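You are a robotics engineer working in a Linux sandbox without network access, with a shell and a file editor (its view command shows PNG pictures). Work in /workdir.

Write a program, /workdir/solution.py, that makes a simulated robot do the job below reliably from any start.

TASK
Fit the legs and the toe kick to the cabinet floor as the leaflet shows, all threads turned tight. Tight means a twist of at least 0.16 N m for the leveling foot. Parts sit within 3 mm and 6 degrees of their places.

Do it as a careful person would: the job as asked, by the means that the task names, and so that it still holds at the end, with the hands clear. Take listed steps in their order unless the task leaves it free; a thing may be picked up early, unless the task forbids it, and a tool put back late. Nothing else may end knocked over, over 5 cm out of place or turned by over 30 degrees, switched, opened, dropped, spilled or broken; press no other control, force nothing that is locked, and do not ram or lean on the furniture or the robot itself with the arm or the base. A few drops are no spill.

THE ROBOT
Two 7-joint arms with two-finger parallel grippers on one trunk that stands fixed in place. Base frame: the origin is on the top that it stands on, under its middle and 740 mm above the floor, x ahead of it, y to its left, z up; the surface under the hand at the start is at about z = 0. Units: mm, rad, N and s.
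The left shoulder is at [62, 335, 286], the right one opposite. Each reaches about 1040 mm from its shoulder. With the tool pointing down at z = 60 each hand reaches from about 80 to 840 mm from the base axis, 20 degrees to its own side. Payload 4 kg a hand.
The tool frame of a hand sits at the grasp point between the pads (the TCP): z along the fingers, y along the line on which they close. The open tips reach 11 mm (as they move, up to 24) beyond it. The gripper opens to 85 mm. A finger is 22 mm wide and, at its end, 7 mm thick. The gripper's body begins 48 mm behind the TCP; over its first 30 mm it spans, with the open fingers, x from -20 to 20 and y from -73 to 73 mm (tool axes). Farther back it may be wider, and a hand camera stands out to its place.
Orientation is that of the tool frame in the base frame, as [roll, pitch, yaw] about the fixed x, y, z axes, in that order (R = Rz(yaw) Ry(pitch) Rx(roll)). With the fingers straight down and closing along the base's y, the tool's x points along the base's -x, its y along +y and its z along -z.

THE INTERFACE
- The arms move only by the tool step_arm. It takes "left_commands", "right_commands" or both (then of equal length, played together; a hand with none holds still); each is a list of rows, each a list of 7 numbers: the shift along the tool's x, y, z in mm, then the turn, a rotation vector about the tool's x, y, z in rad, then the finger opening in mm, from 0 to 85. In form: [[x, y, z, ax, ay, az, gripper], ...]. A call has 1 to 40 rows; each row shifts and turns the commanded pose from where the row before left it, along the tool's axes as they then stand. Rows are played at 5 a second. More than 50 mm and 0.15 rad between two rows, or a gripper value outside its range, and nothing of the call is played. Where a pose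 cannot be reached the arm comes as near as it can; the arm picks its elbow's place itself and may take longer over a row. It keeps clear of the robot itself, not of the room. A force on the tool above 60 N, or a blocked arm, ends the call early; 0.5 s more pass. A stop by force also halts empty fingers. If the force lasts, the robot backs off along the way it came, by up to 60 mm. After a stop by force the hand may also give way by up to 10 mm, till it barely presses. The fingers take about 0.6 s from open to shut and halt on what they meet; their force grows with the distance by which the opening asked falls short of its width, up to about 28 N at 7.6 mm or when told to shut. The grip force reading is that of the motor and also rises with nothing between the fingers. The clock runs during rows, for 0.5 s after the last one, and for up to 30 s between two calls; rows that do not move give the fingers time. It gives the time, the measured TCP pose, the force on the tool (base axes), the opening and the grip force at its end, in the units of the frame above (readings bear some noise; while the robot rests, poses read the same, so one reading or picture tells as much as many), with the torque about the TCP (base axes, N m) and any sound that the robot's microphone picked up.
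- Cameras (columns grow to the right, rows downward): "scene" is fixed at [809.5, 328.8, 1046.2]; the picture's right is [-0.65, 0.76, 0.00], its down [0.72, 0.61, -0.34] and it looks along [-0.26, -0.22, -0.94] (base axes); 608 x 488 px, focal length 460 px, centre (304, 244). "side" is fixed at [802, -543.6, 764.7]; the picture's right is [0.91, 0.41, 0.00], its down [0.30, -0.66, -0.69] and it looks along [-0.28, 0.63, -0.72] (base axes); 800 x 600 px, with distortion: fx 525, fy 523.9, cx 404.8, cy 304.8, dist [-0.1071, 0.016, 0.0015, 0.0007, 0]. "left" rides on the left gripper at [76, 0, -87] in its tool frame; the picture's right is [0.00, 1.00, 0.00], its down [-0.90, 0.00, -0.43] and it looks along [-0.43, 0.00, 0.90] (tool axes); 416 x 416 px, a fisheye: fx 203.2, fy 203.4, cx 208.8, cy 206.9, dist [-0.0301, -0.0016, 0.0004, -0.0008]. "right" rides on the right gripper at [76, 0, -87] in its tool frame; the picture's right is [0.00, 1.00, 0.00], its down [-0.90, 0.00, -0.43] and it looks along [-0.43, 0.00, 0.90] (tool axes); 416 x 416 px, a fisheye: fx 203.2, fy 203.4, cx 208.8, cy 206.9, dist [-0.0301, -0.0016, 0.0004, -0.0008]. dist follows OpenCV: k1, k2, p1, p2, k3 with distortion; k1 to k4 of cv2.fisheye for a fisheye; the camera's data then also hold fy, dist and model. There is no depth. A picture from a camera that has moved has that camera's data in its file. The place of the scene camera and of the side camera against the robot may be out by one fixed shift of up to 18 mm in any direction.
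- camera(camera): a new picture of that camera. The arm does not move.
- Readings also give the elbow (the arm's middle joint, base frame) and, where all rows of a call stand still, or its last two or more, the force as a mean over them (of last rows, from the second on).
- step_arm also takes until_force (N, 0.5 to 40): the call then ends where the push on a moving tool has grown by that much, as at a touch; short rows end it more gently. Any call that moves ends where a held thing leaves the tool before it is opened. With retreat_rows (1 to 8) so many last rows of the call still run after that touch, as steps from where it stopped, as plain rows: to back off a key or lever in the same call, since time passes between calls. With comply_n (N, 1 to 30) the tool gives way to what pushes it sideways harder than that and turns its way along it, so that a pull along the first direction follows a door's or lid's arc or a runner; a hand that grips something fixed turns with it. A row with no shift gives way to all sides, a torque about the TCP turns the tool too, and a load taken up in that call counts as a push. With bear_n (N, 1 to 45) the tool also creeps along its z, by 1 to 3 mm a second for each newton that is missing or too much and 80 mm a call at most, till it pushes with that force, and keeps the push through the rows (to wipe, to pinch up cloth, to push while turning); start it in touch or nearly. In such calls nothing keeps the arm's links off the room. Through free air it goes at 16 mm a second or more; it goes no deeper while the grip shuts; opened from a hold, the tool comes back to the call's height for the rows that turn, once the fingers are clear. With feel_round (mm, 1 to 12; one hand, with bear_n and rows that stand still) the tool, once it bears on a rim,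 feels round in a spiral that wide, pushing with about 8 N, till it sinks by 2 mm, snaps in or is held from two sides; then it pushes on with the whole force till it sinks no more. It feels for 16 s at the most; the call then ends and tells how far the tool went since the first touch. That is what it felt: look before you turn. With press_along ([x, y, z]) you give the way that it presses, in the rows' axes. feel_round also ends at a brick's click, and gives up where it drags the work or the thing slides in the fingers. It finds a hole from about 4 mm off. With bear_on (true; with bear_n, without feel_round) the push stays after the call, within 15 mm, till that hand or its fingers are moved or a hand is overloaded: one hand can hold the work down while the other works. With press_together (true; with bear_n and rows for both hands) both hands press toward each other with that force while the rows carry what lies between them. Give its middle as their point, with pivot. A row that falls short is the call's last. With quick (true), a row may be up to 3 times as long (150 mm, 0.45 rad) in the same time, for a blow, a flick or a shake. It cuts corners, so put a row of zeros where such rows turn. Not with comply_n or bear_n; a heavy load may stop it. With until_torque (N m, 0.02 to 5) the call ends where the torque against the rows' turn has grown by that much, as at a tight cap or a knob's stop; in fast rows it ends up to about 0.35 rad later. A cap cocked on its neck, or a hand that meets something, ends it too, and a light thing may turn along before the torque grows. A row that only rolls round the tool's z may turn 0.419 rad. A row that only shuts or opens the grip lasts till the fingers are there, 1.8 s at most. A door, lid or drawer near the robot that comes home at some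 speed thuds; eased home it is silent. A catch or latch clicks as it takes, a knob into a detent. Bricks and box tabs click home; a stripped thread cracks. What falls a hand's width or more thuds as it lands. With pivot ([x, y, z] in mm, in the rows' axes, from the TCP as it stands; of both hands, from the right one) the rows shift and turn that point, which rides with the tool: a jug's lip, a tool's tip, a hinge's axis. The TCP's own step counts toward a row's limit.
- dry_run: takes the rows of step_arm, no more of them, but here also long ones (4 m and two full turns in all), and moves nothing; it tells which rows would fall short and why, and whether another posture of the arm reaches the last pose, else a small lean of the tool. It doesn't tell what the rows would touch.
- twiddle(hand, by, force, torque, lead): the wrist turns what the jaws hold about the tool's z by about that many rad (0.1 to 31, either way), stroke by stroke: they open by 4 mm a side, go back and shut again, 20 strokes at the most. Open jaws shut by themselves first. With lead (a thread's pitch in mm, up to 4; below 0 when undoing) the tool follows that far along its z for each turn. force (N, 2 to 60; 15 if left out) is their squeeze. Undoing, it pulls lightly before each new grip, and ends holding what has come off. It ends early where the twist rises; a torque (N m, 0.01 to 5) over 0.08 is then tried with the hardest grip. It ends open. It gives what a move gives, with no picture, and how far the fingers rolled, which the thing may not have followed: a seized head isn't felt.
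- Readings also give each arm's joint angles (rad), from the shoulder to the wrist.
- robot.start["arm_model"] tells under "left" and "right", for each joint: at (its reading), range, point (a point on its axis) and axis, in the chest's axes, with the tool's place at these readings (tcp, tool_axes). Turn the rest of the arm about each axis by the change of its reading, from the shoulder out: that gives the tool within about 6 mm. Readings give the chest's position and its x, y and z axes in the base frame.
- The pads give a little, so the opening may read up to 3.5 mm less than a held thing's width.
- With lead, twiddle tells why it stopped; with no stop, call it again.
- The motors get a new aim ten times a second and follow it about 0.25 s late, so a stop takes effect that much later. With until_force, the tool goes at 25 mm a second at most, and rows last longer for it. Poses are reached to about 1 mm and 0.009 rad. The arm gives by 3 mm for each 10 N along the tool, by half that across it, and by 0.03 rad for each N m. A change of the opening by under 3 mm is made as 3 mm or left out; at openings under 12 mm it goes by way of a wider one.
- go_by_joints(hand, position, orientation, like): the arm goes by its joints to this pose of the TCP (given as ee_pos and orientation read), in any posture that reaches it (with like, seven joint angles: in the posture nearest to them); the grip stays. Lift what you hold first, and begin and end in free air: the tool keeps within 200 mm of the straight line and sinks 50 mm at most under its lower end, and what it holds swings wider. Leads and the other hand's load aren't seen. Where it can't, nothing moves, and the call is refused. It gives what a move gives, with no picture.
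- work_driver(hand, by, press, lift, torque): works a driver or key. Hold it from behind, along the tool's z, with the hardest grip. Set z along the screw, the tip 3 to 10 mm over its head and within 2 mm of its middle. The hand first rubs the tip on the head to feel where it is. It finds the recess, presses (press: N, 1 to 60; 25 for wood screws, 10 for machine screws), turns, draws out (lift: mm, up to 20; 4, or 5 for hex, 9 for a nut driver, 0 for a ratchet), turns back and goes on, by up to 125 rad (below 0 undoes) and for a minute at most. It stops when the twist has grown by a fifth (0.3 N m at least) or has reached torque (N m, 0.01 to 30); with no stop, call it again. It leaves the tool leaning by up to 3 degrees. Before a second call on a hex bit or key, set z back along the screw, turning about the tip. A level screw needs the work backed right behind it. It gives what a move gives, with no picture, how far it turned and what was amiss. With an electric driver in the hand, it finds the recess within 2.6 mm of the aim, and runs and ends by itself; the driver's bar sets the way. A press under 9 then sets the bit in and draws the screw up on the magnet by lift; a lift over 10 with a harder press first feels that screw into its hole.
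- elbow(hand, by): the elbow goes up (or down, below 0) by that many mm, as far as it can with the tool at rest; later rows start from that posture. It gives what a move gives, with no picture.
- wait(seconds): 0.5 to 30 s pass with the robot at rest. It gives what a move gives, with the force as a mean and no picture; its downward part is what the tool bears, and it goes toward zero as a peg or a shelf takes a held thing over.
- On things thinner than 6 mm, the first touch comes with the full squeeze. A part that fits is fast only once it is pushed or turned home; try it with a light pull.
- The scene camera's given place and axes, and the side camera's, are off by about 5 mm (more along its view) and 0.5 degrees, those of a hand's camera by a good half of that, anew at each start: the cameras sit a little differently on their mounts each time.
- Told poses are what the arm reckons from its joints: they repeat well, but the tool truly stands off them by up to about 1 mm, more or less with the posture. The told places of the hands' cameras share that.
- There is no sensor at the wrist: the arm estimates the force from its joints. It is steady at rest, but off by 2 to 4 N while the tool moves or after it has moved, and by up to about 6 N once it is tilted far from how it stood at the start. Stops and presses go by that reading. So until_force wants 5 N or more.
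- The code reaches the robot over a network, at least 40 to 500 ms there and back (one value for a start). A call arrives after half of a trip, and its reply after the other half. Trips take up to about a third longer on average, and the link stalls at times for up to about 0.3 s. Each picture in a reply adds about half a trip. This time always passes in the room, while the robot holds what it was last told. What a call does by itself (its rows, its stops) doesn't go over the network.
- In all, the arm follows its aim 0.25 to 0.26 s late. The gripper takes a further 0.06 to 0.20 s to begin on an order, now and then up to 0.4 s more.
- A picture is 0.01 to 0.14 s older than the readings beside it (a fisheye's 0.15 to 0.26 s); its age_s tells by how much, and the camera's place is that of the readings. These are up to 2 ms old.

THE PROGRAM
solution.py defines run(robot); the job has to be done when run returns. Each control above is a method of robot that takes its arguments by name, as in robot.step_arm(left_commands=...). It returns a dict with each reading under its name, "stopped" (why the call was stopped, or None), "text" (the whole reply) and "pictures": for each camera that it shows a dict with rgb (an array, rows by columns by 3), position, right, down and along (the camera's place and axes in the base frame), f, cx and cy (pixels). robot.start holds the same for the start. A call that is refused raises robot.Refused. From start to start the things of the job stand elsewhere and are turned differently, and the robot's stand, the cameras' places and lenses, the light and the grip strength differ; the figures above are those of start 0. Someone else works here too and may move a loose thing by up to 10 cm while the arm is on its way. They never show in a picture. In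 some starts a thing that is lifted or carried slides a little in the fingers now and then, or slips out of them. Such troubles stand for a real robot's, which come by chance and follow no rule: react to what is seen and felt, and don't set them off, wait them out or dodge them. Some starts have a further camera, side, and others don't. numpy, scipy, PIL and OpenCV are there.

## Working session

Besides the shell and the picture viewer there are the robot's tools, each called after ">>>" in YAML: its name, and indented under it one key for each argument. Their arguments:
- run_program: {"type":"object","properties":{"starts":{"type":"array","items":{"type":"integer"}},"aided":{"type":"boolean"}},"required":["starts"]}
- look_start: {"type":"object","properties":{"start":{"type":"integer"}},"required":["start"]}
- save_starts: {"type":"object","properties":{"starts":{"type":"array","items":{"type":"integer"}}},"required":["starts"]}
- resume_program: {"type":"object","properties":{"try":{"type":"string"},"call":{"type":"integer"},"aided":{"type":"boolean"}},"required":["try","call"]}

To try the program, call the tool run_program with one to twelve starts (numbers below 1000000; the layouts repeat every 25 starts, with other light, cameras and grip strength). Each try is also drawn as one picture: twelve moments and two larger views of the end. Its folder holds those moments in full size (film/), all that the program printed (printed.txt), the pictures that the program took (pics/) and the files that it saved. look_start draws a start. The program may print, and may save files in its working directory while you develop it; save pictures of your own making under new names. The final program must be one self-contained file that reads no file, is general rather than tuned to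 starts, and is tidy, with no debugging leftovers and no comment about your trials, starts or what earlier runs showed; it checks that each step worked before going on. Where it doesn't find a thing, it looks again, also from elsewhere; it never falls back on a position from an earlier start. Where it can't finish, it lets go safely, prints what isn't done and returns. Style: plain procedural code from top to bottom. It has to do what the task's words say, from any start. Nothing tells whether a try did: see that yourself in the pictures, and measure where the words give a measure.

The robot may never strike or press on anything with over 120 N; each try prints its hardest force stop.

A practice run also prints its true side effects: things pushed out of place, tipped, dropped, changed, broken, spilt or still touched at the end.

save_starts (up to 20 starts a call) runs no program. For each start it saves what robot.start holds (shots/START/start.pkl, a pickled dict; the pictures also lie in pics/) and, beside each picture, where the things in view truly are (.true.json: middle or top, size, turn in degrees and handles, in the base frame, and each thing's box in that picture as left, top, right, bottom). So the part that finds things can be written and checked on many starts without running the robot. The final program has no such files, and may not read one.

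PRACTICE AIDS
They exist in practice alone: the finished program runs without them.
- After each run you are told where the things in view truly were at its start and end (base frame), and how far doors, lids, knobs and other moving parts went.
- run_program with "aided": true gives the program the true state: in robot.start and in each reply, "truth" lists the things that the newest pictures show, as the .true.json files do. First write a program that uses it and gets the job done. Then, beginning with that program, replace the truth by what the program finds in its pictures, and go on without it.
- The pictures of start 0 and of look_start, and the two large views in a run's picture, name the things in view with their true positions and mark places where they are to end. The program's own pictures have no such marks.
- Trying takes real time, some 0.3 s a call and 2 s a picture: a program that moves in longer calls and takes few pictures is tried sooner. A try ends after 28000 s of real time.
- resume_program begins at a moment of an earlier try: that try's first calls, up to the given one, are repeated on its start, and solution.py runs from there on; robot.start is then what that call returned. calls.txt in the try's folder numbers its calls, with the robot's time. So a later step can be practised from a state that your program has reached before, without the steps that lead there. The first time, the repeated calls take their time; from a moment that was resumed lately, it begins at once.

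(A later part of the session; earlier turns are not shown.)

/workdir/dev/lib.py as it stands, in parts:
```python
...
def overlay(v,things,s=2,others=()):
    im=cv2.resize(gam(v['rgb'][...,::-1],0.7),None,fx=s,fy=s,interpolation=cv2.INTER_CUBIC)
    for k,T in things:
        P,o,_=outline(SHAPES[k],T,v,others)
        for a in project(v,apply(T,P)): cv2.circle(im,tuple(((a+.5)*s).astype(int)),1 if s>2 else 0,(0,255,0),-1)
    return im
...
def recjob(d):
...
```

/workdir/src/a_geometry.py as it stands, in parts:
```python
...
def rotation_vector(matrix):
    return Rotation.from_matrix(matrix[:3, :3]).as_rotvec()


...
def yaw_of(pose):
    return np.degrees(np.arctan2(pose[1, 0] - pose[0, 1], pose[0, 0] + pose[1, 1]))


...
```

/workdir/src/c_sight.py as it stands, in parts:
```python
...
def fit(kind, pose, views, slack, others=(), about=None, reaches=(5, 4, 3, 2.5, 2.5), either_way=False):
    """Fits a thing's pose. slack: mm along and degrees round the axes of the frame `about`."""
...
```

View /workdir/runs/016_start25/film.png

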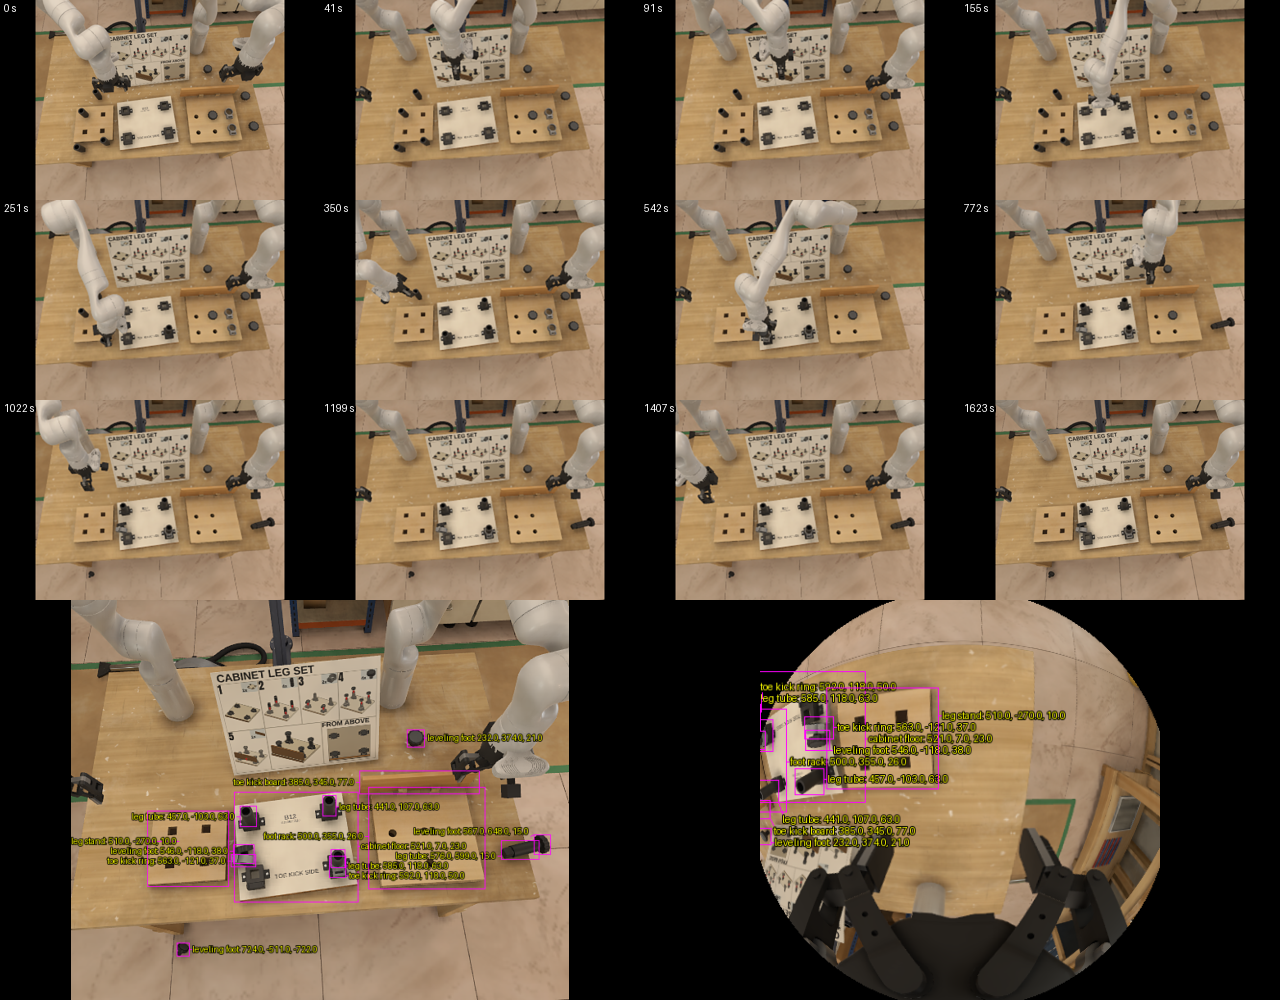

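```bash
cd /workdir; wc runs/016_start25/log.txt; cut -c1-210 runs/016_start25/log.txt | sed -n 1,130p
```

```text
  401  7021 41298 runs/016_start25/log.txt
[  16.8 #2] > survey 
[ 109.2 #43]   > calibrate_cameras  [20]
[ 109.2 #43]       fit sockets 20 (522.1 8.2 -0.0|y5.5 t0.0) m0.33 d [ 2.1 -1.8 -0. ]  err[ 1.1  1.2 -0. ] dyaw 1.5 truetilt 0
[ 109.2 #43]     < find_big floor [20] [arm base(60.0 329.9 0.0|y0.0 t0.0) arm base(59.8 -330.1 0.0|y0.0 t0.0)] => [(522.1 8.2 -0.0|y5.5 t0.0) 0.81]
[ 137.7 #53]     < calibrate  right (522.1 8.2 -0.0|y5.5 t0.0) [15] => [(521.4 8.1 -0.0|y4.3 t0.0) 0.83]
[ 167.5 #64]     < calibrate  left (522.1 8.2 -0.0|y5.5 t0.0) [15] => [(518.7 6.9 -0.0|y4.2 t0.0) 0.66]
[ 167.5 #64]   < calibrate_cameras  => True
[ 167.5 #64]     fit sockets 20 (520.3 7.6 0.0|y4.7 t0.0) m0.61 d [0.3 2.6 0. ]  err[-0.7  0.6  0. ] dyaw 0.7 truetilt 0
[ 167.5 #64]   < find_big floor [20] [arm base(60.0 329.9 0.0|y0.0 t0.0) arm base(59.8 -330.1 0.0|y0.0 t0.0)] => [(520.3 7.6 0.0|y4.7 t0.0) 0.85]
[ 167.5 #64]     fit rack 20 (498.4 354.3 -0.0|y-0.0 t0.0) m0.51 d [ 3.4 -0.7 -0. ]  err[-1.6 -0.7 -0. ] dyaw -0.0 truetilt 0
[ 167.5 #64]   < find_big rack [20] [floor(520.3 7.6 0.0|y4.7 t0.0) arm base(60.0 329.9 0.0|y0.0 t0.0) arm base(59.8 -330.1 0.0|y0.0 t0.0)] => [(498.4 354.3 -0.0|y-0.0 t0.0) 0.63]
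[ 167.5 #64]     fit stand 20 (510.8 -269.6 -0.0|y0.0 t0.0) m0.67 d [ 0.8  0.4 -0. ]  err[ 0.8  0.4 -0. ] dyaw 0.0 truetilt 0
[ 167.5 #64]   < find_big stand [20] [floor(520.3 7.6 0.0|y4.7 t0.0) arm base(60.0 329.9 0.0|y0.0 t0.0) arm base(59.8 -330.1 0.0|y0.0 t0.0) rack(498.4 354.3 -0.0|y-0.0 t0.0)] => [(510.8 -269.6 -0.0|y0.0 t0.0) 0
[ 167.5 #64]     fit leaflet 20 (196.8 50.1 -0.0|y3.5 t0.0) m0.30 d [ 1.8  0.1 -0. ]  err[ 2.3  2.1 -0. ] dyaw 0.5 truetilt 0
[ 167.5 #64]   < find_big leaflet [20] [5] => [(196.8 50.1 -0.0|y3.5 t0.0) 0.72]
[ 167.5 #64]   identify [376. 348.  62.] board(388.1 344.6 33.0|y0.1 t0.1) m0.40 p0.59  err[-1.7 -0.5 -1.5] dyaw 0.1 truetilt 0
[ 167.5 #64]   identify [584. 556.  39.] foot(585.2 557.7 0.1|y8.5 t2.1) m0.82 p0.67  err[-1.5  0.4  0.1] dyaw -14.5 truetilt 0
[ 167.5 #64]   identify [414. 552.  39.] foot(413.0 552.9 0.4|y14.0 t0.8) m0.83 p0.66  err[-2.1 -0.4  0.4] dyaw -14.0 truetilt 0
[ 167.5 #64]   identify [ 620. -198.   50.] tube(619.4 -198.2 0.4|y12.7 t0.4) m0.71 p0.47  err[0.6 0.6 0.4] dyaw 1.7 truetilt 0
[ 167.5 #64]   identify [ 647. -321.   48.] tube(645.3 -321.8 0.3|y1.4 t0.3) m0.83 p0.53  err[1.1 1.2 0.3] dyaw -2.6 truetilt 0
[ 167.5 #64]   identify [ 359. -251.   49.] tube(360.4 -250.1 0.3|y2.5 t0.1) m0.85 p0.46  err[0.4 1.  0.3] dyaw -1.5 truetilt 0
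[ 167.5 #64]   identify [233. 374.  38.] foot(229.4 373.4 0.6|y5.8 t0.5) m0.80 p0.64  err[-2.4 -0.6  0.6] dyaw -13.2 truetilt 0
[ 167.5 #64]   identify [ 465. -314.   57.] tube(465.9 -314.5 3.8|y1.4 t0.2) m0.85 p0.42  err[ 0.8  0.4 -0.2] dyaw 1.4 truetilt 0
[ 167.5 #64]   identify [514. 354.  57.] foot(513.0 356.4 6.5|y-15.1 t3.0) m0.87 p0.65  err[-1.9  0.3  0.4] dyaw 14.9 truetilt 0
[ 167.5 #64]   identify [596. 438.  59.] ring(587.8 440.2 35.1|y-0.1 t2.7) m0.79 p0.45  err[-2.5 -0.2  0.9] dyaw -0.1 truetilt 0
[ 167.5 #64]   identify [513. 438.  58.] ring(503.4 439.7 34.0|y-0.3 t1.0) m0.77 p0.48  err[-2.4 -0.2  0.1] dyaw -0.3 truetilt 0
[ 167.5 #64] > fit_part  tube 0
[ 167.5 #64]   < choose  tube 0 => [tube(645.3 -321.8 0.3|y1.4 t0.3) m0.83 p0.53 plan<right w32 o56 cost1.4 lean10> True]
[ 167.5 #64]   > inspect  right tube(645.3 -321.8 0.3|y1.4 t0.3) m0.83 p0.53
[ 210.3 #70]     refine tube 2 (644.7 -322.1 -0.3|y3.3 t0.2) m0.84 d [-0.6 -0.3 -0.6]  err[ 0.7  1.  -0.3] dyaw -0.7 truetilt 0
[ 210.3 #70]   < choose  tube 0 => [tube(644.7 -322.1 -0.3|y3.3 t0.2) m0.83 p0.53 plan<right w32 o56 cost0.8 lean0> True]
[ 210.3 #70]   > take  tube(644.7 -322.1 -0.3|y3.3 t0.2) m0.83 p0.53 plan<right w32 o56 cost0.8 lean0>
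[ 216.9 #73]     fit tube 1 (644.5 -321.8 -0.4|y3.8 t0.1) m0.82 d [-0.2  0.3 -0.1]  err[ 0.4  1.2 -0.4] dyaw -0.2 truetilt 0
[ 225.8 #77]   < take  => True
[ 225.8 #77]   > insert  tube(645.0 -322.2 79.4|y3.7 t0.5) m0.83 p0.53 plan<right w32 o56 cost0.8 lean0> 0
[ 233.1 #81]     refine tube 1 (586.7 87.8 75.3|y93.9 t0.7) m0.86 d [ 0.9 -0.8  0.9]  err[1.2 0.1 0.3] dyaw -1.1 truetilt 1
[ 233.1 #81]     fit sockets 1 (521.4 7.8 0.0|y4.2 t0.0) m0.85 d [ 1.1  0.2 -0. ]  err[0.4 0.8 0. ] dyaw 0.2 truetilt 0
[ 233.1 #81]     > push_in  right tube(586.7 87.8 75.3|y93.9 t0.7) m0.83 p0.53 (585.5 117.8 40.0|y94.2 t0.0) (585.5 117.8 18.0|y94.2 t0.0)
[ 237.7 #83]       < lower  right tube(586.7 87.8 75.3|y93.9 t0.7) m0.83 p0.53 (585.5 117.8 33.0|y94.2 t0.0) 2 6 => 0.69
[ 239.0 #84]       < lower  right tube(585.8 117.4 33.7|y93.8 t0.3) m0.83 p0.53 (585.6 117.6 27.0|y94.2 t0.0) 4 9 => -0.42
[ 241.1 #85]       < lower  right tube(585.4 117.4 26.6|y94.3 t0.5) m0.83 p0.53 (585.6 117.6 15.0|y94.2 t0.0) 2 9 => 3.39
[ 241.1 #85]     < push_in  => True
[ 244.8 #87]   < insert  => True
[ 244.8 #87]   > confirm  right tube(585.5 117.8 18.0|y94.2 t0.0) m0.83 p0.53 fn
[ 244.8 #88]     fit sockets 1 (521.2 7.6 0.0|y4.1 t0.0) m0.87 d [-0.2 -0.2 -0. ]  err[0.2 0.6 0. ] dyaw 0.1 truetilt 0
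[ 244.8 #88]     fit tube 1 (585.2 118.0 17.2|y94.3 t0.4) m0.86 d [-0.3  0.5 -0.8]  err[ 0.3 -0.3 -0.8] dyaw -0.7 truetilt 0
[ 244.8 #88]   < confirm  => True
[ 244.8 #88] > fit_part  tube 2
[ 244.8 #88]   < choose  tube 2 => [tube(619.4 -198.2 0.4|y12.7 t0.4) m0.71 p0.47 plan<right w32 o56 cost0.0 lean0> True]
[ 244.8 #88]   > inspect  right tube(619.4 -198.2 0.4|y12.7 t0.4) m0.71 p0.47
[ 256.2 #94]     refine tube 2 (619.5 -198.3 0.0|y11.0 t0.1) m0.84 d [ 0.1 -0.  -0.4]  err[0.6 0.8 0. ] dyaw -0.0 truetilt 0
[ 256.2 #94]   < choose  tube 2 => [tube(619.5 -198.3 0.0|y11.0 t0.1) m0.71 p0.47 plan<right w32 o56 cost0.0 lean0> True]
[ 256.2 #94]   > take  tube(619.5 -198.3 0.0|y11.0 t0.1) m0.71 p0.47 plan<right w32 o56 cost0.0 lean0>
[ 258.8 #96]     fit tube 1 (619.0 -198.5 -0.0|y11.4 t0.2) m0.82 d [-0.5 -0.2 -0.1]  err[ 0.2  0.5 -0. ] dyaw 0.4 truetilt 0
[ 268.0 #100]   < take  => True
[ 268.0 #100]   > insert  tube(618.6 -197.3 80.6|y11.4 t0.6) m0.71 p0.47 plan<right w32 o56 cost0.0 lean0> 2
[ 275.2 #104]     refine tube 1 (445.3 76.3 75.1|y100.6 t0.2) m0.82 d [ 1.8 -0.2  0.6]  err[0.2 0.5 0.1] dyaw -1.4 truetilt 0
[ 275.2 #104]     fit sockets 1 (521.3 8.2 0.0|y4.2 t0.0) m0.78 d [ 0.1  0.5 -0. ]  err[0.3 1.2 0. ] dyaw 0.2 truetilt 0
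[ 275.2 #104]     > push_in  right tube(445.3 76.3 75.1|y100.6 t0.2) m0.71 p0.47 (441.8 107.6 40.0|y94.2 t0.0) (441.8 107.6 18.0|y94.2 t0.0)
[ 282.5 #108]       < lower  right tube(445.3 76.3 75.1|y100.6 t0.2) m0.71 p0.47 (441.8 107.6 33.0|y94.2 t0.0) 2 6 => -0.71
[ 284.0 #109]       < lower  right tube(442.0 107.3 32.3|y94.6 t0.1) m0.71 p0.47 (441.9 107.4 27.0|y94.2 t0.0) 4 9 => 0.29
[ 286.3 #110]       < lower  right tube(441.8 107.5 27.3|y94.0 t0.2) m0.71 p0.47 (441.9 107.4 15.0|y94.2 t0.0) 2 9 => 3.89
[ 286.3 #110]     < push_in  => True
[ 290.1 #112]   < insert  => True
[ 290.1 #112]   > confirm  right tube(441.8 107.6 18.0|y94.2 t0.0) m0.71 p0.47 fn
[ 290.1 #113]     fit sockets 1 (521.0 8.0 0.0|y4.3 t0.0) m0.88 d [-0.3 -0.1  0. ]  err[-0.  1.  0.] dyaw 0.3 truetilt 0
[ 290.1 #113]     fit tube 1 (441.4 107.8 16.9|y94.7 t0.5) m0.92 d [-0.   0.4 -1.1]  err[ 0.3  0.4 -1.1] dyaw -1.3 truetilt 0
[ 290.1 #113]   < confirm  => True
[ 290.1 #113] > fit_part  tube 1
[ 290.1 #113]   < choose  tube 1 => [tube(465.9 -314.5 3.8|y1.4 t0.2) m0.85 p0.42 plan<right w32 o56 cost0.0 lean0> True]
[ 290.1 #113]   > inspect  right tube(465.9 -314.5 3.8|y1.4 t0.2) m0.85 p0.42
[ 300.9 #119]     refine tube 2 (465.8 -314.1 3.4|y3.1 t0.2) m0.86 d [-0.1  0.4 -0.5]  err[ 0.7  0.8 -0.6] dyaw 3.1 truetilt 0
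[ 300.9 #119]   < choose  tube 1 => [tube(465.8 -314.1 3.4|y3.1 t0.2) m0.85 p0.42 plan<right w32 o56 cost0.0 lean0> True]
[ 300.9 #119]   > take  tube(465.8 -314.1 3.4|y3.1 t0.2) m0.85 p0.42 plan<right w32 o56 cost0.0 lean0>
[ 305.7 #121]     fit tube 1 (465.3 -314.1 3.3|y3.1 t0.1) m0.90 d [-0.5 -0.  -0. ]  err[ 0.3  1.  -0.7] dyaw 3.1 truetilt 0
[ 314.6 #125]   < take  => True
[ 314.6 #125]   > insert  tube(464.7 -314.0 83.8|y3.6 t0.2) m0.85 p0.42 plan<right w32 o56 cost0.0 lean0> 1
[ 322.7 #129]     refine tube 1 (575.8 -107.7 75.2|y87.5 t0.8) m0.81 d [ 0.2  0.1 -0.1]  err[0.1 0.8 0.2] dyaw 2.5 truetilt 1
[ 322.7 #129]     fit sockets 1 (521.5 8.3 0.0|y4.3 t0.0) m0.85 d [0.5 0.3 0. ]  err[0.5 1.3 0. ] dyaw 0.3 truetilt 0
[ 322.7 #129]     > push_in  right tube(575.8 -107.7 75.2|y87.5 t0.8) m0.85 p0.42 (601.1 -91.1 40.0|y94.3 t0.0) (601.1 -91.1 18.0|y94.3 t0.0)
[ 330.1 #133]           * step_arm right {'until_force': 6} p [600.1 -91.3 119.4] F [-1.3 -1.1  0.6] w 31.6 dt2.3 stopped in row 7 (right hand): the force on the tool changed by as much as was asked; the comman
[ 330.1 #133]       < lower  right tube(575.8 -107.7 75.2|y87.5 t0.8) m0.85 p0.42 (601.1 -91.1 33.0|y94.3 t0.0) 2 6 => 5.96
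[ 334.6 #134]         * step_arm right {'bear_n': 10, 'feel_round': 3} p [599.9 -91.9  98.3] F [-1.4  0.1 -0.4] w 31.6 dt4.5 the right tool went since the first touch: [-0.3, -0.9, -21.0] stopped in row 10 (rig
[ 335.9 #135]       < lower  right tube(600.7 -91.1 17.9|y96.2 t0.6) m0.85 p0.42 (600.9 -91.1 15.0|y94.3 t0.0) 2 9 => 2.86
[ 335.9 #135]     < push_in  => True
[ 339.6 #137]   < insert  => True
[ 339.6 #137]   > confirm  right tube(601.1 -91.1 18.0|y94.3 t0.0) m0.85 p0.42 fn
[ 339.6 #138]     fit sockets 1 (521.0 8.7 0.0|y4.2 t0.0) m0.81 d [-0.5  0.4  0. ]  err[0.  1.7 0. ] dyaw 0.2 truetilt 0
[ 339.6 #138]     fit tube 1 (600.7 -91.1 17.3|y94.6 t0.3) m0.86 d [ 0.2 -0.3 -0.8]  err[ 0.5  0.8 -0.7] dyaw 2.6 truetilt 0
[ 339.6 #138]   < confirm  => True
[ 339.6 #138] > fit_part  tube 3
[ 339.6 #138]   < choose  tube 3 => [tube(360.4 -250.1 0.3|y2.5 t0.1) m0.85 p0.46 plan<right w32 o56 cost0.7 lean10> True]
[ 339.6 #138]   > inspect  right tube(360.4 -250.1 0.3|y2.5 t0.1) m0.85 p0.46
[ 350.2 #144]     refine tube 2 (360.3 -249.8 -0.4|y5.0 t0.2) m0.86 d [-0.1  0.3 -0.8]  err[ 0.4  1.2 -0.4] dyaw 1.0 truetilt 0
[ 350.2 #144]   < choose  tube 3 => [tube(360.3 -249.8 -0.4|y5.0 t0.2) m0.85 p0.46 plan<right w32 o56 cost0.7 lean0> True]
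[ 350.2 #144]   > take  tube(360.3 -249.8 -0.4|y5.0 t0.2) m0.85 p0.46 plan<right w32 o56 cost0.7 lean0>
[ 353.2 #146]     fit tube 1 (360.2 -249.7 -0.5|y5.0 t0.1) m0.93 d [-0.1  0.1 -0.1]  err[ 0.2  1.3 -0.5] dyaw 1.0 truetilt 0
[ 364.0 #151]   < take  => True
[ 364.0 #151]   > insert  tube(360.1 -250.2 78.7|y5.4 t0.1) m0.85 p0.46 plan<right w32 o56 cost0.7 lean0> 3
[ 372.4 #155]     refine tube 1 (437.4 -122.8 75.9|y93.5 t0.5) m0.74 d [0.3 0.4 1. ]  err[ 0.8  0.  -0.1] dyaw -0.5 truetilt 0
[ 372.4 #155]     fit sockets 1 (521.6 8.3 0.0|y4.2 t0.0) m0.86 d [ 0.6 -0.4  0. ]  err[0.6 1.3 0. ] dyaw 0.2 truetilt 0
[ 372.4 #155]     > push_in  right tube(437.4 -122.8 75.9|y93.5 t0.5) m0.85 p0.46 (457.4 -101.6 40.0|y94.2 t0.0) (457.4 -101.6 18.0|y94.2 t0.0)
[ 377.0 #157]           * step_arm right {'until_force': 6} p [ 457.  -102.5  118.2] F [-1.1 -1.  -1.2] w 30.8 dt2.1 stopped in row 6 (right hand): the force on the tool changed by as much as was asked; the com
[ 377.0 #157]       < lower  right tube(437.4 -122.8 75.9|y93.5 t0.5) m0.85 p0.46 (457.4 -101.6 33.0|y94.2 t0.0) 2 6 => 6.04
[ 381.4 #158]         * step_arm right {'bear_n': 10, 'feel_round': 3} p [ 457.1 -103.2   97.8] F [-1.5 -1.4 -1.3] w 30.8 dt4.4 the right tool went since the first touch: [0.1, -0.9, -20.8] stopped in row 10 (r
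[ 382.8 #159]       < lower  right tube(456.9 -102.4 18.6|y94.1 t0.7) m0.85 p0.46 (457.2 -102.0 15.0|y94.2 t0.0) 2 9 => 3.44
[ 382.8 #159]     < push_in  => True
[ 386.7 #161]   < insert  => True
[ 386.7 #161]   > confirm  right tube(457.4 -101.6 18.0|y94.2 t0.0) m0.85 p0.46 fn
[ 386.7 #162]     fit sockets 1 (521.2 7.9 0.0|y4.2 t0.0) m0.79 d [-0.4 -0.4  0. ]  err[0.2 0.9 0. ] dyaw 0.2 truetilt 0
[ 386.7 #162]     fit tube 1 (457.1 -102.5 17.6|y94.5 t0.3) m0.87 d [ 0.  -0.4 -0.4]  err[-0.   0.4 -0.4] dyaw 0.5 truetilt 0
[ 386.7 #162]   < confirm  => True
[ 386.7 #162] > fit_part  ring 1
[ 386.7 #162]   < choose  ring 1 => [ring(503.4 439.7 34.0|y-0.3 t1.0) m0.77 p0.48 plan<left w41 o65 cost0.5 lean0> True]
[ 386.7 #162]   > inspect  left ring(503.4 439.7 34.0|y-0.3 t1.0) m0.77 p0.48
[ 398.9 #168]     refine ring 2 (503.8 439.0 34.7|y-0.3 t2.2) m0.82 d [ 0.4 -0.8  0.7]  err[-2.  -0.8  0.9] dyaw -0.3 truetilt 0
[ 398.9 #168]   < choose  ring 1 => [ring(503.8 439.0 34.7|y-0.3 t2.2) m0.77 p0.48 plan<left w41 o65 cost0.5 lean0> True]
[ 398.9 #168]   > take  ring(503.8 439.0 34.7|y-0.3 t2.2) m0.77 p0.48 plan<left w41 o65 cost0.5 lean0>
[ 404.7 #171]     fit ring 1 (503.3 439.1 34.5|y-0.0 t2.1) m0.79 d [-0.5  0.1 -0.1]  err[-2.5 -0.7  0.7] dyaw -0.0 truetilt 0
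[ 414.2 #175]   < take  => True
[ 414.2 #175]   > insert  ring(502.9 439.6 114.7|y-0.0 t1.9) m0.77 p0.48 plan<left w41 o65 cost0.5 lean0> 1
[ 421.6 #179]     refine ring 1 (569.5 -93.6 142.4|y5.2 t1.9) m0.54 d [-1.3 -0.3 -1.6]  err[-2.8 -0.   0.2] dyaw 0.2 truetilt 2
[ 421.6 #179]     refine ring 1 (569.5 -94.5 143.3|y6.6 t2.8) m0.41 d [-1.3 -1.2 -0.7]  err[-2.6 -0.6  1. ] dyaw 1.6 truetilt 2
[ 421.6 #179]     fit sockets 1 (517.8 7.1 0.0|y4.3 t0.0) m0.62 d [-3.5 -0.9  0. ]  err[-3.2  0.1  0. ] dyaw 0.3 truetilt 0
[ 421.6 #179]     fit tube 1 (597.6 -92.7 17.2|y94.6 t0.4) m0.74 d [ 0.  -0.1 -0. ]  err[-2.7 -0.5 -0.8] dyaw 2.6 truetilt 0
[ 421.6 #179]     > push_in  left ring(570.8 -93.3 144.0|y4.5 t0.4) m0.77 p0.48 (597.0 -92.4 108.0|y4.3 t0.0) (597.4 -92.6 40.0|y4.3 t0.0)
[ 429.1 #183]       < lower  left ring(570.8 -93.3 144.0|y4.5 t0.4) m0.77 p0.48 (597.0 -92.4 101.0|y4.3 t0.0) 2 6 => -0.38
[ 432.6 #184]       < lower  left ring(597.3 -91.3 100.6|y4.5 t0.1) m0.77 p0.48 (597.6 -92.1 49.0|y4.3 t0.0) 4 9 => -0.77
[ 434.7 #185]       < lower  left ring(597.3 -93.1 48.2|y4.0 t0.1) m0.77 p0.48 (597.6 -92.1 37.0|y4.3 t0.0) 2 9 => 4.52
[ 434.7 #185]     < push_in  => True
```

```bash
cd /workdir; cut -c1-330 runs/016_start25/log.txt | sed -n 131,235p | sed 's/ m0\.[0-9]* p0\.[0-9]*//g; s/truetilt/tt/'
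```

```text
[ 438.4 #187]   < insert  => True
[ 438.4 #187]   > confirm  left ring(597.4 -92.6 40.0|y4.3 t0.0) fn
[ 438.4 #188]     fit sockets 1 (517.8 7.0 0.0|y4.2 t0.0) m0.62 d [ 0. -0. -0.]  err[-3.2  0.   0. ] dyaw 0.2 tt 0
[ 438.4 #188]     fit ring 1 (597.4 -93.4 40.6|y5.8 t0.4) m0.67 d [ 0.1 -0.6  0.6]  err[-3.1 -0.7  0.6] dyaw 0.8 tt 0
[ 438.4 #188]   < confirm  => True
[ 438.4 #188] > fit_part  ring 0
[ 438.4 #188]   < choose  ring 0 => [ring(587.8 440.2 35.1|y-0.1 t2.7) plan<left w41 o65 cost0.1 lean0> True]
[ 438.4 #188]   > inspect  left ring(587.8 440.2 35.1|y-0.1 t2.7)
[ 450.8 #194]     refine ring 2 (588.7 439.8 34.5|y0.5 t1.9) m0.81 d [ 0.9 -0.4 -0.6]  err[-2.1 -0.4  0.6] dyaw 0.5 tt 0
[ 450.8 #194]   < choose  ring 0 => [ring(588.7 439.8 34.5|y0.5 t1.9) plan<left w41 o65 cost0.0 lean0> True]
[ 450.8 #194]   > take  ring(588.7 439.8 34.5|y0.5 t1.9) plan<left w41 o65 cost0.0 lean0>
[ 455.8 #196]     fit ring 1 (588.4 439.7 34.4|y-0.1 t1.8) m0.79 d [-0.3 -0.1 -0.1]  err[-2.4 -0.6  0.5] dyaw -0.1 tt 0
[ 465.2 #200]   < take  => True
[ 465.2 #200]   > insert  ring(587.7 440.3 115.1|y0.3 t2.2) plan<left w41 o65 cost0.0 lean0> 0
[ 471.5 #204]     refine ring 1 (550.8 114.2 142.5|y5.5 t1.6) m0.60 d [-1.2 -0.8 -0.5]  err[-3.5 -1.   0.3] dyaw 0.5 tt 2
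[ 471.5 #204]     fit sockets 1 (518.5 6.3 0.0|y4.3 t0.0) m0.59 d [ 0.7 -0.7  0. ]  err[-2.5 -0.7  0. ] dyaw 0.3 tt 0
[ 471.5 #204]     fit tube 1 (582.1 116.9 17.2|y94.5 t0.1) m0.76 d [ 0. -0. -0.]  err[-3.  -1.1 -0.8] dyaw -0.5 tt 0
[ 471.5 #204]     > push_in  left ring(550.8 114.2 142.5|y5.5 t1.6) (582.0 116.9 108.0|y4.3 t0.0) (582.1 116.9 40.0|y4.3 t0.0)
[ 476.3 #206]       < lower  left ring(550.8 114.2 142.5|y5.5 t1.6) (582.0 116.9 101.0|y4.3 t0.0) 2 6 => 0.53
[ 479.4 #207]           * step_arm left {'until_force': 9} p [584.2 117.3  97.8] F [-0.2  0.4  0. ] w 40.8 dt3.1 stopped in row 11 (left hand): the force on the tool changed by as much as was asked; the commanded pose now lies on the row's line, as far along as the tool got
[ 479.4 #207]       < lower  left ring(582.2 117.2 101.5|y4.4 t0.2) (582.2 117.1 49.0|y4.3 t0.0) 4 9 => 23.23
[ 483.9 #208]       < lower  left ring(583.0 117.3 72.2|y4.4 t0.2) (582.2 117.1 37.0|y4.3 t0.0) 2 9 => 3.12
[ 483.9 #208]     < push_in  => True
[ 487.9 #210]   < insert  => True
[ 487.9 #210]   > confirm  left ring(582.1 116.9 40.0|y4.3 t0.0) fn
[ 487.9 #211]     fit sockets 1 (518.3 6.7 0.0|y4.4 t0.0) m0.60 d [-0.2  0.4  0. ]  err[-2.7 -0.3  0. ] dyaw 0.4 tt 0
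[ 487.9 #211]     fit ring 1 (582.5 117.1 40.0|y3.9 t0.4) m0.66 d [ 0.8 -0.3 -0. ]  err[-2.9 -0.4 -0.1] dyaw -0.1 tt 0
[ 487.9 #211]   < confirm  => True
[ 487.9 #211] > fit_part  foot 1
[ 487.9 #211]   < choose  foot 1 => [foot(585.2 557.7 0.1|y8.5 t2.1) plan<left w48 o72 cost0.7 lean10> True]
[ 487.9 #211]   > inspect  left foot(585.2 557.7 0.1|y8.5 t2.1)
[ 501.1 #217]     refine foot 2 (584.6 556.4 1.3|y8.3 t0.8) m0.82 d [-0.6 -1.2  1.1]  err[-1.7 -0.4  1.3] dyaw -14.7 tt 0
[ 501.1 #217]   < choose  foot 1 => [foot(584.6 556.4 1.3|y8.3 t0.8) plan<left w48 o72 cost0.7 lean10> True]
[ 501.1 #217]   > take  foot(584.6 556.4 1.3|y8.3 t0.8) plan<left w48 o72 cost0.7 lean10>
[ 506.3 #220]     fit foot 1 (584.0 556.1 1.2|y8.6 t0.8) m0.89 d [-0.5 -0.3 -0. ]  err[-2.2 -0.7  1.2] dyaw -14.4 tt 0
[ 515.8 #224]   < take  => True
[ 515.8 #224]   > insert  foot(583.3 556.2 80.9|y8.7 t0.9) plan<left w48 o72 cost0.7 lean10> 1
[ 522.7 #228]     refine foot 1 (568.8 -87.3 139.7|y-88.4 t0.3) m0.62 d [-0.1 -0.1 -3.1]  err[-2.3 -0.4  3.7] dyaw -14.4 tt 1
[ 522.7 #228]     fit sockets 1 (518.3 7.8 0.0|y4.2 t0.0) m0.67 d [0.  1.1 0. ]  err[-2.7  0.8  0. ] dyaw 0.2 tt 0
[ 522.7 #228]     fit tube 1 (598.0 -92.0 17.2|y94.5 t0.4) m0.82 d [ 0.  0. -0.]  err[-2.3 -0.2 -0.8] dyaw 0.5 tt 0
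[ 522.7 #228]     > push_in  left foot(568.8 -87.3 139.7|y-88.4 t0.3) (597.4 -92.3 108.0|y-88.8 t0.0) (597.5 -92.3 92.0|y-88.8 t0.0)
[ 527.4 #230]       < lower  left foot(568.8 -87.3 139.7|y-88.4 t0.3) (597.4 -92.3 101.0|y-88.8 t0.0) 2 6 => 0.85
[ 530.1 #231]           * step_arm left {'until_force': 9} p [596.  -91.6 146.9] F [-0.4  1.6 -0.8] w 47.5 dt2.7 stopped in row 7 (left hand): the force on the tool changed by as much as was asked; the commanded pose now lies on the row's line, as far along as the tool got
[ 530.1 #231]       < lower  left foot(598.0 -92.3 101.8|y-89.0 t0.5) (597.8 -92.3 89.0|y-88.8 t0.0) 2 9 => 7.32
[ 532.0 #232]           * step_arm left {'until_force': 9} p [595.6 -91.5 146.8] F [1.5 1.7 0.4] w 47.5 dt1.9 stopped in row 4 (left hand): the force on the tool changed by as much as was asked; the commanded pose now lies on the row's line, as far along as the tool got
[ 532.0 #232]       < lower  left foot(597.6 -92.0 96.3|y-88.9 t0.3) (597.8 -92.3 89.0|y-88.8 t0.0) 2 9 => 7.23
[ 532.0 #232]     < push_in  => False
[ 536.0 #235]     refine foot 1 (567.9 -87.8 141.4|y-86.0 t0.1) m0.36 d [ 0.1  0.  -1.9]  err[-2.1  0.3  3.4] dyaw 15.0 tt 0
[ 536.0 #235]     refine foot 1 (566.8 -87.6 138.8|y-86.2 t1.2) m0.62 d [-0.9  0.2 -4.6]  err[-2.8  0.4  0.8] dyaw 14.8 tt 0
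[ 536.0 #235]     fit sockets 1 (518.8 7.4 0.0|y4.2 t0.0) m0.73 d [ 0.5 -0.4  0. ]  err[-2.2  0.4  0. ] dyaw 0.2 tt 0
[ 536.0 #235]     fit tube 1 (598.6 -92.4 17.2|y94.6 t1.1) m0.35 d [ 0.1 -0.   0. ]  err[ 27.7  -4.3 -46.8] dyaw -2.4 tt 0
[ 536.0 #235]     > push_in  left foot(566.8 -87.6 138.8|y-86.2 t1.2) (596.8 -92.1 108.0|y-85.8 t0.0) (597.1 -92.2 92.0|y-85.8 t0.0)
[ 542.0 #238]           * step_arm left {'until_force': 6} p [595.9 -91.4 168.4] F [-0.9 -1.  -0.2] w 47.5 dt1.9 stopped in row 5 (left hand): the force on the tool changed by as much as was asked; the commanded pose now lies on the row's line, as far along as the tool got
[ 542.0 #238]       < lower  left foot(566.8 -87.6 138.8|y-86.2 t1.2) (596.8 -92.1 101.0|y-85.8 t0.0) 2 6 => 12.32
[ 559.5 #239]         * step_arm left {'bear_n': 10, 'feel_round': 3} p [595.3 -92.9 167.8] F [2.5 3.2 5.5] w 47.5 dt17.5 the left tool went since the first touch: [-0.2, -1.4, -0.2]
[ 559.5 #239]     < push_in  => False
[ 562.8 #242]     refine foot 1 (567.2 -87.9 145.2|y-86.3 t0.9) m0.72 d [-1.3  0.1  1.9]  err[-1.4  0.1  1.2] dyaw 14.7 tt 6
[ 562.8 #242]     fit sockets 1 (518.7 7.4 0.0|y4.2 t0.0) m0.73 d [-0.1 -0.   0. ]  err[-2.3  0.4  0. ] dyaw 0.2 tt 0
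[ 562.8 #242]     fit tube 1 (598.5 -92.4 17.2|y94.6 t0.6) m0.13 d [-0.1  0.   0. ]  err[ 35.1  -4.4 -52.8] dyaw -0.4 tt 6
[ 562.8 #242]     > push_in  left foot(567.2 -87.9 145.2|y-86.3 t0.9) (597.6 -92.5 108.0|y-83.8 t0.0) (597.8 -92.4 92.0|y-83.8 t0.0)
[ 569.8 #246]           * step_arm left {'until_force': 6} p [595.9 -91.9 168. ] F [-0.2 -0.7 -1. ] w 47.5 dt1.8 stopped in row 4 (left hand): the force on the tool changed by as much as was asked; the commanded pose now lies on the row's line, as far along as the tool got
[ 569.8 #246]       < lower  left foot(567.2 -87.9 145.2|y-86.3 t0.9) (597.6 -92.5 101.0|y-83.8 t0.0) 2 6 => 13.81
[ 587.3 #247]         * step_arm left {'bear_n': 10, 'feel_round': 3} p [593.9 -93.4 168.1] F [3.3 1.6 6.8] w 47.5 dt17.5 the left tool went since the first touch: [-1.2, -1.3, 0.0]
[ 587.3 #247]     < push_in  => False
[ 590.7 #250]     refine foot 1 (567.7 -88.9 142.9|y-85.8 t0.6) m0.78 d [-0.4 -0.3 -0.4]  err[-1.1  0.2  0.9] dyaw 14.2 tt 6
[ 590.7 #250]     fit sockets 1 (518.6 7.7 0.0|y4.2 t0.0) m0.71 d [-0.1  0.3 -0. ]  err[-2.4  0.7  0. ] dyaw 0.2 tt 0
[ 590.7 #250]     fit tube 1 (598.3 -92.1 17.2|y94.6 t0.4) m0.22 d [-0.  0.  0.]  err[ 34.1  -3.3 -50.8] dyaw -2.4 tt 6
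[ 590.7 #250]     > push_in  left foot(567.7 -88.9 142.9|y-85.8 t0.6) (597.9 -92.5 108.0|y-88.8 t0.0) (598.0 -92.4 92.0|y-88.8 t0.0)
[ 597.6 #254]           * step_arm left {'until_force': 6} p [596.1 -92.1 167.9] F [ 1.3 -0.8  0.1] w 47.5 dt1.8 stopped in row 5 (left hand): the force on the tool changed by as much as was asked; the commanded pose now lies on the row's line, as far along as the tool got
[ 597.6 #254]       < lower  left foot(567.7 -88.9 142.9|y-85.8 t0.6) (597.9 -92.5 101.0|y-88.8 t0.0) 2 6 => 13.36
[ 615.2 #255]         * step_arm left {'bear_n': 10, 'feel_round': 3} p [593.3 -91.5 167.9] F [ 3.1 -1.1  6.7] w 47.5 dt17.6 the left tool went since the first touch: [-2.6, 0.1, -0.1]
[ 615.2 #255]     < push_in  => False
[ 617.1 #256]   < insert  => False
[ 617.1 #256]   > set_down  foot(595.2 -92.6 114.4|y-90.2 t0.4) plan<left w48 o72 cost0.7 lean10> (584.6 556.4 1.3|y8.3 t0.8)
[ 628.5 #261]         * step_arm left {'until_force': 7} p [587.7 555.7  83.9] F [ 0.  -1.2  0.6] w 50.4 dt2.7 stopped in row 8 (left hand): the force on the tool changed by as much as was asked; the commanded pose now lies on the row's line, as far along as the tool got
[ 628.5 #261]     < lower  left foot(595.2 -92.6 114.4|y-90.2 t0.4) (584.6 556.4 -2.7|y8.3 t0.8) 3 7 => 33.14
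[ 631.9 #263]   > search_near  left foot(589.8 557.3 30.4|y8.3 t1.9)
[ 648.4 #271]     identify [575. 615.  37.] foot(569.5 626.6 14.0|y172.7 t87.7)  err[-1.3 -0.7 -0.2] dyaw 10.7 tt 91
[ 648.4 #271] > fit_part  foot 1
[ 648.4 #271]   < choose  foot 1 => [foot(413.0 552.9 0.4|y14.0 t0.8) plan<left w48 o72 cost1.0 lean10> True]
[ 648.4 #271]   > inspect  left foot(413.0 552.9 0.4|y14.0 t0.8)
[ 666.2 #279]     refine foot 2 (413.7 552.7 0.7|y12.6 t1.3) m0.85 d [ 0.7 -0.2  0.3]  err[-1.6 -0.7  0.7] dyaw 14.6 tt 0
[ 666.2 #279]   < choose  foot 1 => [foot(413.7 552.7 0.7|y12.6 t1.3) plan<left w48 o72 cost1.1 lean10> True]
[ 666.2 #279]   > take  foot(413.7 552.7 0.7|y12.6 t1.3) plan<left w48 o72 cost1.1 lean10>
[ 676.0 #283]     fit foot 1 (414.1 553.3 0.7|y12.6 t1.3) m0.88 d [0.5 0.6 0. ]  err[-1.1 -0.1  0.7] dyaw 14.6 tt 0
[ 685.5 #287]   < take  => True
[ 685.5 #287]   > insert  foot(415.5 553.5 81.1|y12.6 t1.0) plan<left w48 o72 cost1.1 lean10> 1
[ 694.8 #291]     refine foot 1 (579.4 -67.9 141.8|y19.2 t0.3) m0.84 d [-1.6 -1.2 -0.3]  err[-1.6  0.2  0.8] dyaw -14.8 tt 1
[ 694.8 #291]     fit sockets 1 (518.5 7.0 0.0|y4.2 t0.0) m0.79 d [-0.1 -0.7  0. ]  err[-2.5  0.   0. ] dyaw 0.2 tt 0
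[ 694.8 #291]     fit tube 1 (598.3 -92.7 17.2|y94.6 t1.5) m0.18 d [0.1 0.  0. ]  err[140.2  10.   -0.8] dyaw 0.6 tt 0
[ 694.8 #291]     > push_in  left foot(579.4 -67.9 141.8|y19.2 t0.3) (596.0 -93.3 108.0|y19.2 t0.0) (596.4 -93.2 92.0|y19.2 t0.0)
[ 703.0 #295]       < lower  left foot(579.4 -67.9 141.8|y19.2 t0.3) (596.0 -93.3 101.0|y19.2 t0.0) 2 6 => -0.53
[ 705.2 #296]       < lower  left foot(595.7 -92.8 100.5|y19.3 t0.2) (596.3 -93.0 89.0|y19.2 t0.0) 2 9 => -0.53
[ 705.2 #296]     < push_in  => True
[ 708.6 #298]   < insert  => True
[ 708.6 #298]   > confirm  left foot(596.4 -93.2 92.0|y19.2 t0.0) fn
[ 708.6 #299]     fit sockets 1 (518.7 7.6 0.0|y4.0 t0.0) m0.79 d [0.3 0.6 0. ]  err[-2.3  0.6  0. ] dyaw -0.0 tt 0
[ 708.6 #299]     fit foot 1 (596.3 -92.9 92.1|y19.1 t0.0) m0.01 d [-0.   0.1  0.1]  err[50.3 25.1 75.1] dyaw 9.1 tt 70
[ 715.0 #301]     fit sockets 2 (518.1 7.4 0.0|y4.1 t0.0) m0.64 d [-0.6 -0.2  0. ]  err[-2.9  0.4  0. ] dyaw 0.1 tt 0
[ 715.0 #301]     fit foot 2 (596.1 -92.9 92.0|y19.0 t0.0) m0.01 d [ 0.2 -0.  -0. ]  err[50.1 25.1 75. ] dyaw 9.0 tt 70
[ 728.0 #303]     fit sockets 3 (518.3 7.5 0.0|y4.1 t0.0) m0.67 d [0.2 0.1 0. ]  err[-2.7  0.5  0. ] dyaw 0.1 tt 0
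[ 728.0 #303]     fit foot 3 (595.8 -92.7 92.1|y19.1 t0.1) m0.01 d [-0.3  0.1  0.1]  err[49.7 25.3 75.1] dyaw 9.1 tt 70
[ 732.4 #305]   < confirm  => False
[ 732.4 #305]   > search_near  left foot(596.1 -92.8 92.0|y19.1 t0.0)
[ 732.4 #305] > fit_part  foot 1
```

```bash
cd /workdir; cut -c1-260 runs/016_start25/log.txt | sed -n 236,330p | sed 's/ m0\.[0-9]* p0\.[0-9]*//g; s/truetilt/tt/; s/: the force on the tool changed.*//' | grep -v "find_big\|fit rack\|fit stand\|fit leaflet"
```

```text
[ 732.4 #305]   > survey 
[ 826.4 #347]       fit sockets 20 (520.2 7.6 0.0|y4.3 t0.0) m0.55 d [0.2 2.6 0. ]  err[-0.8  0.6  0. ] dyaw 0.3 tt 0
[ 826.4 #347]     identify [376. 353.  61.] board(388.0 346.0 33.8|y-0.0 t0.9)  err[-1.6  0.4 -0.7] dyaw -0.0 tt 0
[ 826.4 #347]     identify [568. 623.  39.] foot(562.9 623.5 16.4|y-179.7 t89.8)  err[-3.5 -3.5  1.5] dyaw -11.7 tt 91
[ 826.4 #347]     identify [ 548. -118.   52.] foot(566.4 -113.8 29.0|y-77.6 t67.5)  err[ 1.4  0.6 -0.9] dyaw 2.4 tt 70
[ 826.4 #347]     identify [234. 375.  39.] foot(228.9 373.7 1.0|y5.1 t2.0)  err[-2.4 -0.6  0.9] dyaw -13.9 tt 0
[ 826.4 #347]     identify [514. 354.  59.] foot(511.5 356.0 7.0|y14.4 t3.6)  err[-2.5  0.2  0.9] dyaw 14.4 tt 0
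[ 826.4 #347]   < choose  foot 1 => [foot(511.5 356.0 7.0|y14.4 t3.6) plan<left w48 o72 cost0.9 lean10> True]
[ 826.4 #347]   > inspect  left foot(511.5 356.0 7.0|y14.4 t3.6)
[ 869.6 #352]     refine foot 2 (513.9 354.5 6.5|y14.9 t1.3) m0.81 d [ 2.4 -1.5 -0.4]  err[-1.6 -0.5  0.5] dyaw 14.9 tt 0
[ 869.6 #352]   < choose  foot 1 => [foot(513.9 354.5 6.5|y14.9 t1.3) plan<left w48 o72 cost1.4 lean10> True]
[ 869.6 #352]   > take  foot(513.9 354.5 6.5|y14.9 t1.3) plan<left w48 o72 cost1.4 lean10>
[ 875.9 #355]     fit foot 1 (513.9 354.2 6.6|y14.9 t1.3) m0.83 d [ 0.  -0.3  0.1]  err[-1.5 -0.9  0.6] dyaw 14.9 tt 0
[ 885.4 #359]   < take  => True
[ 885.4 #359]   > insert  foot(513.3 354.4 86.4|y14.8 t1.1) plan<left w48 o72 cost1.4 lean10> 1
[ 895.6 #363]     refine foot 1 (581.2 -67.0 143.2|y-129.7 t0.3) m0.96 d [-1.4 -0.4 -0. ]  err[-1.7 -0.   0.2] dyaw -14.7 tt 1
[ 895.6 #363]     fit sockets 1 (518.2 7.1 0.0|y4.2 t0.0) m0.74 d [-2.  -0.5  0. ]  err[-2.8  0.1  0. ] dyaw 0.2 tt 0
[ 895.6 #363]     fit tube 1 (598.1 -92.8 17.3|y94.6 t1.5) m0.17 d [-0.  -0.1  0. ]  err[140.   10.8  -0.8] dyaw 0.6 tt 0
[ 895.6 #363]     > push_in  left foot(581.2 -67.0 143.2|y-129.7 t0.3) (596.0 -91.7 108.0|y-129.8 t0.0) (596.3 -91.9 92.0|y-129.8 t0.0)
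[ 903.1 #367]       < lower  left foot(581.2 -67.0 143.2|y-129.7 t0.3) (596.0 -91.7 101.0|y-129.8 t0.0) 2 6 => -0.40
[ 905.3 #368]       < lower  left foot(594.8 -91.4 100.6|y-129.5 t0.6) (595.7 -91.8 89.0|y-129.8 t0.0) 2 9 => 0.61
[ 905.3 #368]     < push_in  => True
[ 908.7 #370]       * step_arm left {} p [589.2 -81.3 204.3] F [-1.   0.7 -2.6] w 72.0 dt2.1 heard: thud, thud
[ 908.7 #370]   < insert  => True
[ 908.7 #370]   > confirm  left foot(596.3 -91.9 92.0|y-129.8 t0.0) fn
[ 908.7 #371]     fit sockets 1 (518.7 7.9 0.0|y4.0 t0.0) m0.76 d [0.6 0.8 0. ]  err[-2.3  0.9  0. ] dyaw 0.0 tt 0
[ 908.7 #371]     fit foot 1 (596.6 -91.1 92.3|y-130.2 t0.0) m0.03 d [0.1 0.2 0.3]  err[50.6 26.9 75.3] dyaw 9.8 tt 70
[ 915.1 #373]     fit sockets 2 (518.1 7.5 0.0|y4.2 t0.0) m0.66 d [-0.6 -0.4  0. ]  err[-2.9  0.5  0. ] dyaw 0.2 tt 0
[ 915.1 #373]     fit foot 2 (596.5 -91.3 92.1|y-130.2 t0.0) m0.01 d [0.4 0.3 0.1]  err[50.6 26.8 75.1] dyaw 9.8 tt 70
[ 928.0 #375]     fit sockets 3 (518.3 7.5 0.0|y4.2 t0.0) m0.67 d [0.2 0.  0. ]  err[-2.7  0.5  0. ] dyaw 0.2 tt 0
[ 928.0 #375]     fit foot 3 (596.4 -91.4 92.0|y-130.5 t0.0) m0.00 d [0.1 0.1 0. ]  err[50.5 26.6 75. ] dyaw 9.5 tt 70
[ 932.2 #377]   < confirm  => False
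[ 932.2 #377]   > search_near  left foot(596.3 -91.6 92.0|y-129.8 t0.0)
[ 932.2 #377] > fit_part  foot 1
[ 932.2 #377]   > survey 
[1025.6 #419]       fit sockets 20 (520.3 7.6 0.0|y4.3 t0.0) m0.54 d [0.3 2.6 0. ]  err[-0.7  0.6  0. ] dyaw 0.3 tt 0
[1025.6 #419]     identify [377. 353.  61.] board(388.0 345.8 33.6|y0.0 t0.9)  err[-1.8  0.1 -0.9] dyaw 0.0 tt 0
[1025.6 #419]     identify [569. 617.  39.] foot(539.7 662.0 20.2|y60.2 t88.4)  err[-8.8  4.   5.8] dyaw -11.8 tt 91
[1025.6 #419]     identify [ 548. -118.   52.] foot(566.5 -113.6 28.9|y-77.0 t67.5)  err[ 1.5  0.7 -1. ] dyaw 3.0 tt 70
[1025.6 #419]     identify [234. 375.  39.] foot(230.0 373.7 0.8|y5.8 t0.6)  err[-1.9 -0.5  0.8] dyaw -13.2 tt 0
[1025.6 #419]     identify [577.  92.  63.] None 
[1025.6 #419]     identify [441.  80.  58.] None 
[1025.6 #419]     identify [457. -80.  62.] None 
[1025.6 #419]     identify [270. 136.  54.] None 
[1025.6 #419]     identify [433. 130.  63.] None 
[1025.6 #419]     identify [593. 142.  64.] None 
[1025.6 #419]     identify [ 452. -127.   61.] None 
[1025.6 #419]     identify [264. 218.  56.] None 
[1025.6 #419]     identify [258.  65.  75.] None 
[1025.6 #419]   < choose  foot 1 => [foot(230.0 373.7 0.8|y5.8 t0.6) plan<left w48 o72 cost2.8 lean20> True]
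[1025.6 #419]   > inspect  left foot(230.0 373.7 0.8|y5.8 t0.6)
[1069.3 #425]     refine foot 2 (230.5 373.5 1.0|y4.2 t0.3) m0.86 d [ 0.5 -0.2  0.3]  err[-1.5 -0.6  1. ] dyaw -14.8 tt 0
[1069.3 #425]   > survey 
[1162.7 #467]       fit sockets 20 (520.3 7.5 0.0|y4.3 t0.0) m0.54 d [0.3 2.5 0. ]  err[-0.7  0.5  0. ] dyaw 0.3 tt 0
[1162.7 #467]     identify [377. 354.  61.] board(387.9 346.1 33.6|y0.1 t0.9)  err[-1.7  0.4 -0.8] dyaw 0.1 tt 0
[1162.7 #467]     identify [568. 623.  39.] foot(562.9 621.9 19.0|y-174.6 t91.8)  err[-3.6 -5.1  3.3] dyaw -6.6 tt 91
[1162.7 #467]     identify [234. 375.  39.] foot(229.8 373.7 1.5|y32.4 t1.0)  err[-1.9 -0.5  1.5] dyaw 13.4 tt 0
[1162.7 #467]     identify [ 548. -118.   52.] foot(566.5 -113.6 29.1|y-77.2 t67.4)  err[ 1.5  0.7 -0.8] dyaw 2.8 tt 70
[1162.7 #467]     identify [580.  91.  62.] None 
[1162.7 #467]     identify [459. -79.  61.] None 
[1162.7 #467]     identify [440.  79.  57.] None 
[1162.7 #467]     identify [267. 135.  56.] None 
[1162.7 #467]     identify [263. 217.  56.] None 
[1162.7 #467]     identify [592. 143.  63.] None 
[1162.7 #467]     identify [ 452. -128.   60.] None 
[1162.7 #467]     identify [433. 130.  63.] None 
[1162.7 #467]     identify [258.  65.  75.] None 
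[1162.7 #467]   < choose  foot 1 => [foot(229.8 373.7 1.5|y32.4 t1.0) plan<left w48 o72 cost2.7 lean20> True]
[1162.7 #467]   > inspect  left foot(229.8 373.7 1.5|y32.4 t1.0)
[1206.5 #473]     refine foot 2 (230.3 373.1 0.8|y33.9 t0.2) m0.83 d [ 0.5 -0.5 -0.7]  err[-1.7 -0.9  0.8] dyaw 14.9 tt 0
[1206.5 #473]   > survey 
[1300.0 #515]       fit sockets 20 (520.0 7.6 0.0|y4.2 t0.0) m0.53 d [0.  2.6 0. ]  err[-1.   0.6  0. ] dyaw 0.2 tt 0
```

```bash
cd /workdir/dev; cat > t9.py <<'EOF'
from lib import *
job,V=recjob('016_')
print(job['mounts']['left'][:3,3],np.degrees(rotation_vector(job['mounts']['left'])),job['mounts']['right'][:3,3],np.degrees(rotation_vector(job['mounts']['right'])))
ims=[]
for n in (81,179,228,235):
    v=V[n]; F,m=fit('sockets',job['F'],[v],(3,3,.01,.01,.01,1),reaches=(9,7,5,3,2.5,2.5)); print(n,F[:3,3],yaw_of(F),m)
    ims.append(overlay(v,[('sockets',F)],s=2)[100:700,116:716])
cv2.imwrite('/tmp/a.png',np.vstack([np.hstack(ims[:2]),np.hstack(ims[2:])]))
EOF
python3 t9.py
```

```text
[-1.77  1.12  2.21] [-0.09  0.16  0.17] [ 2.82  1.67 -2.87] [0.01 0.32 0.17]
81 [521.41   7.84  -0.  ] 4.222232486737535 0.71120316
179 [517.7    7.06  -0.  ] 4.243934993575948 0.513865
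228 [518.32   7.73  -0.  ] 4.2225143589587235 0.50892806
235 [518.81   7.55  -0.  ] 4.215621053804842 0.5179192
```

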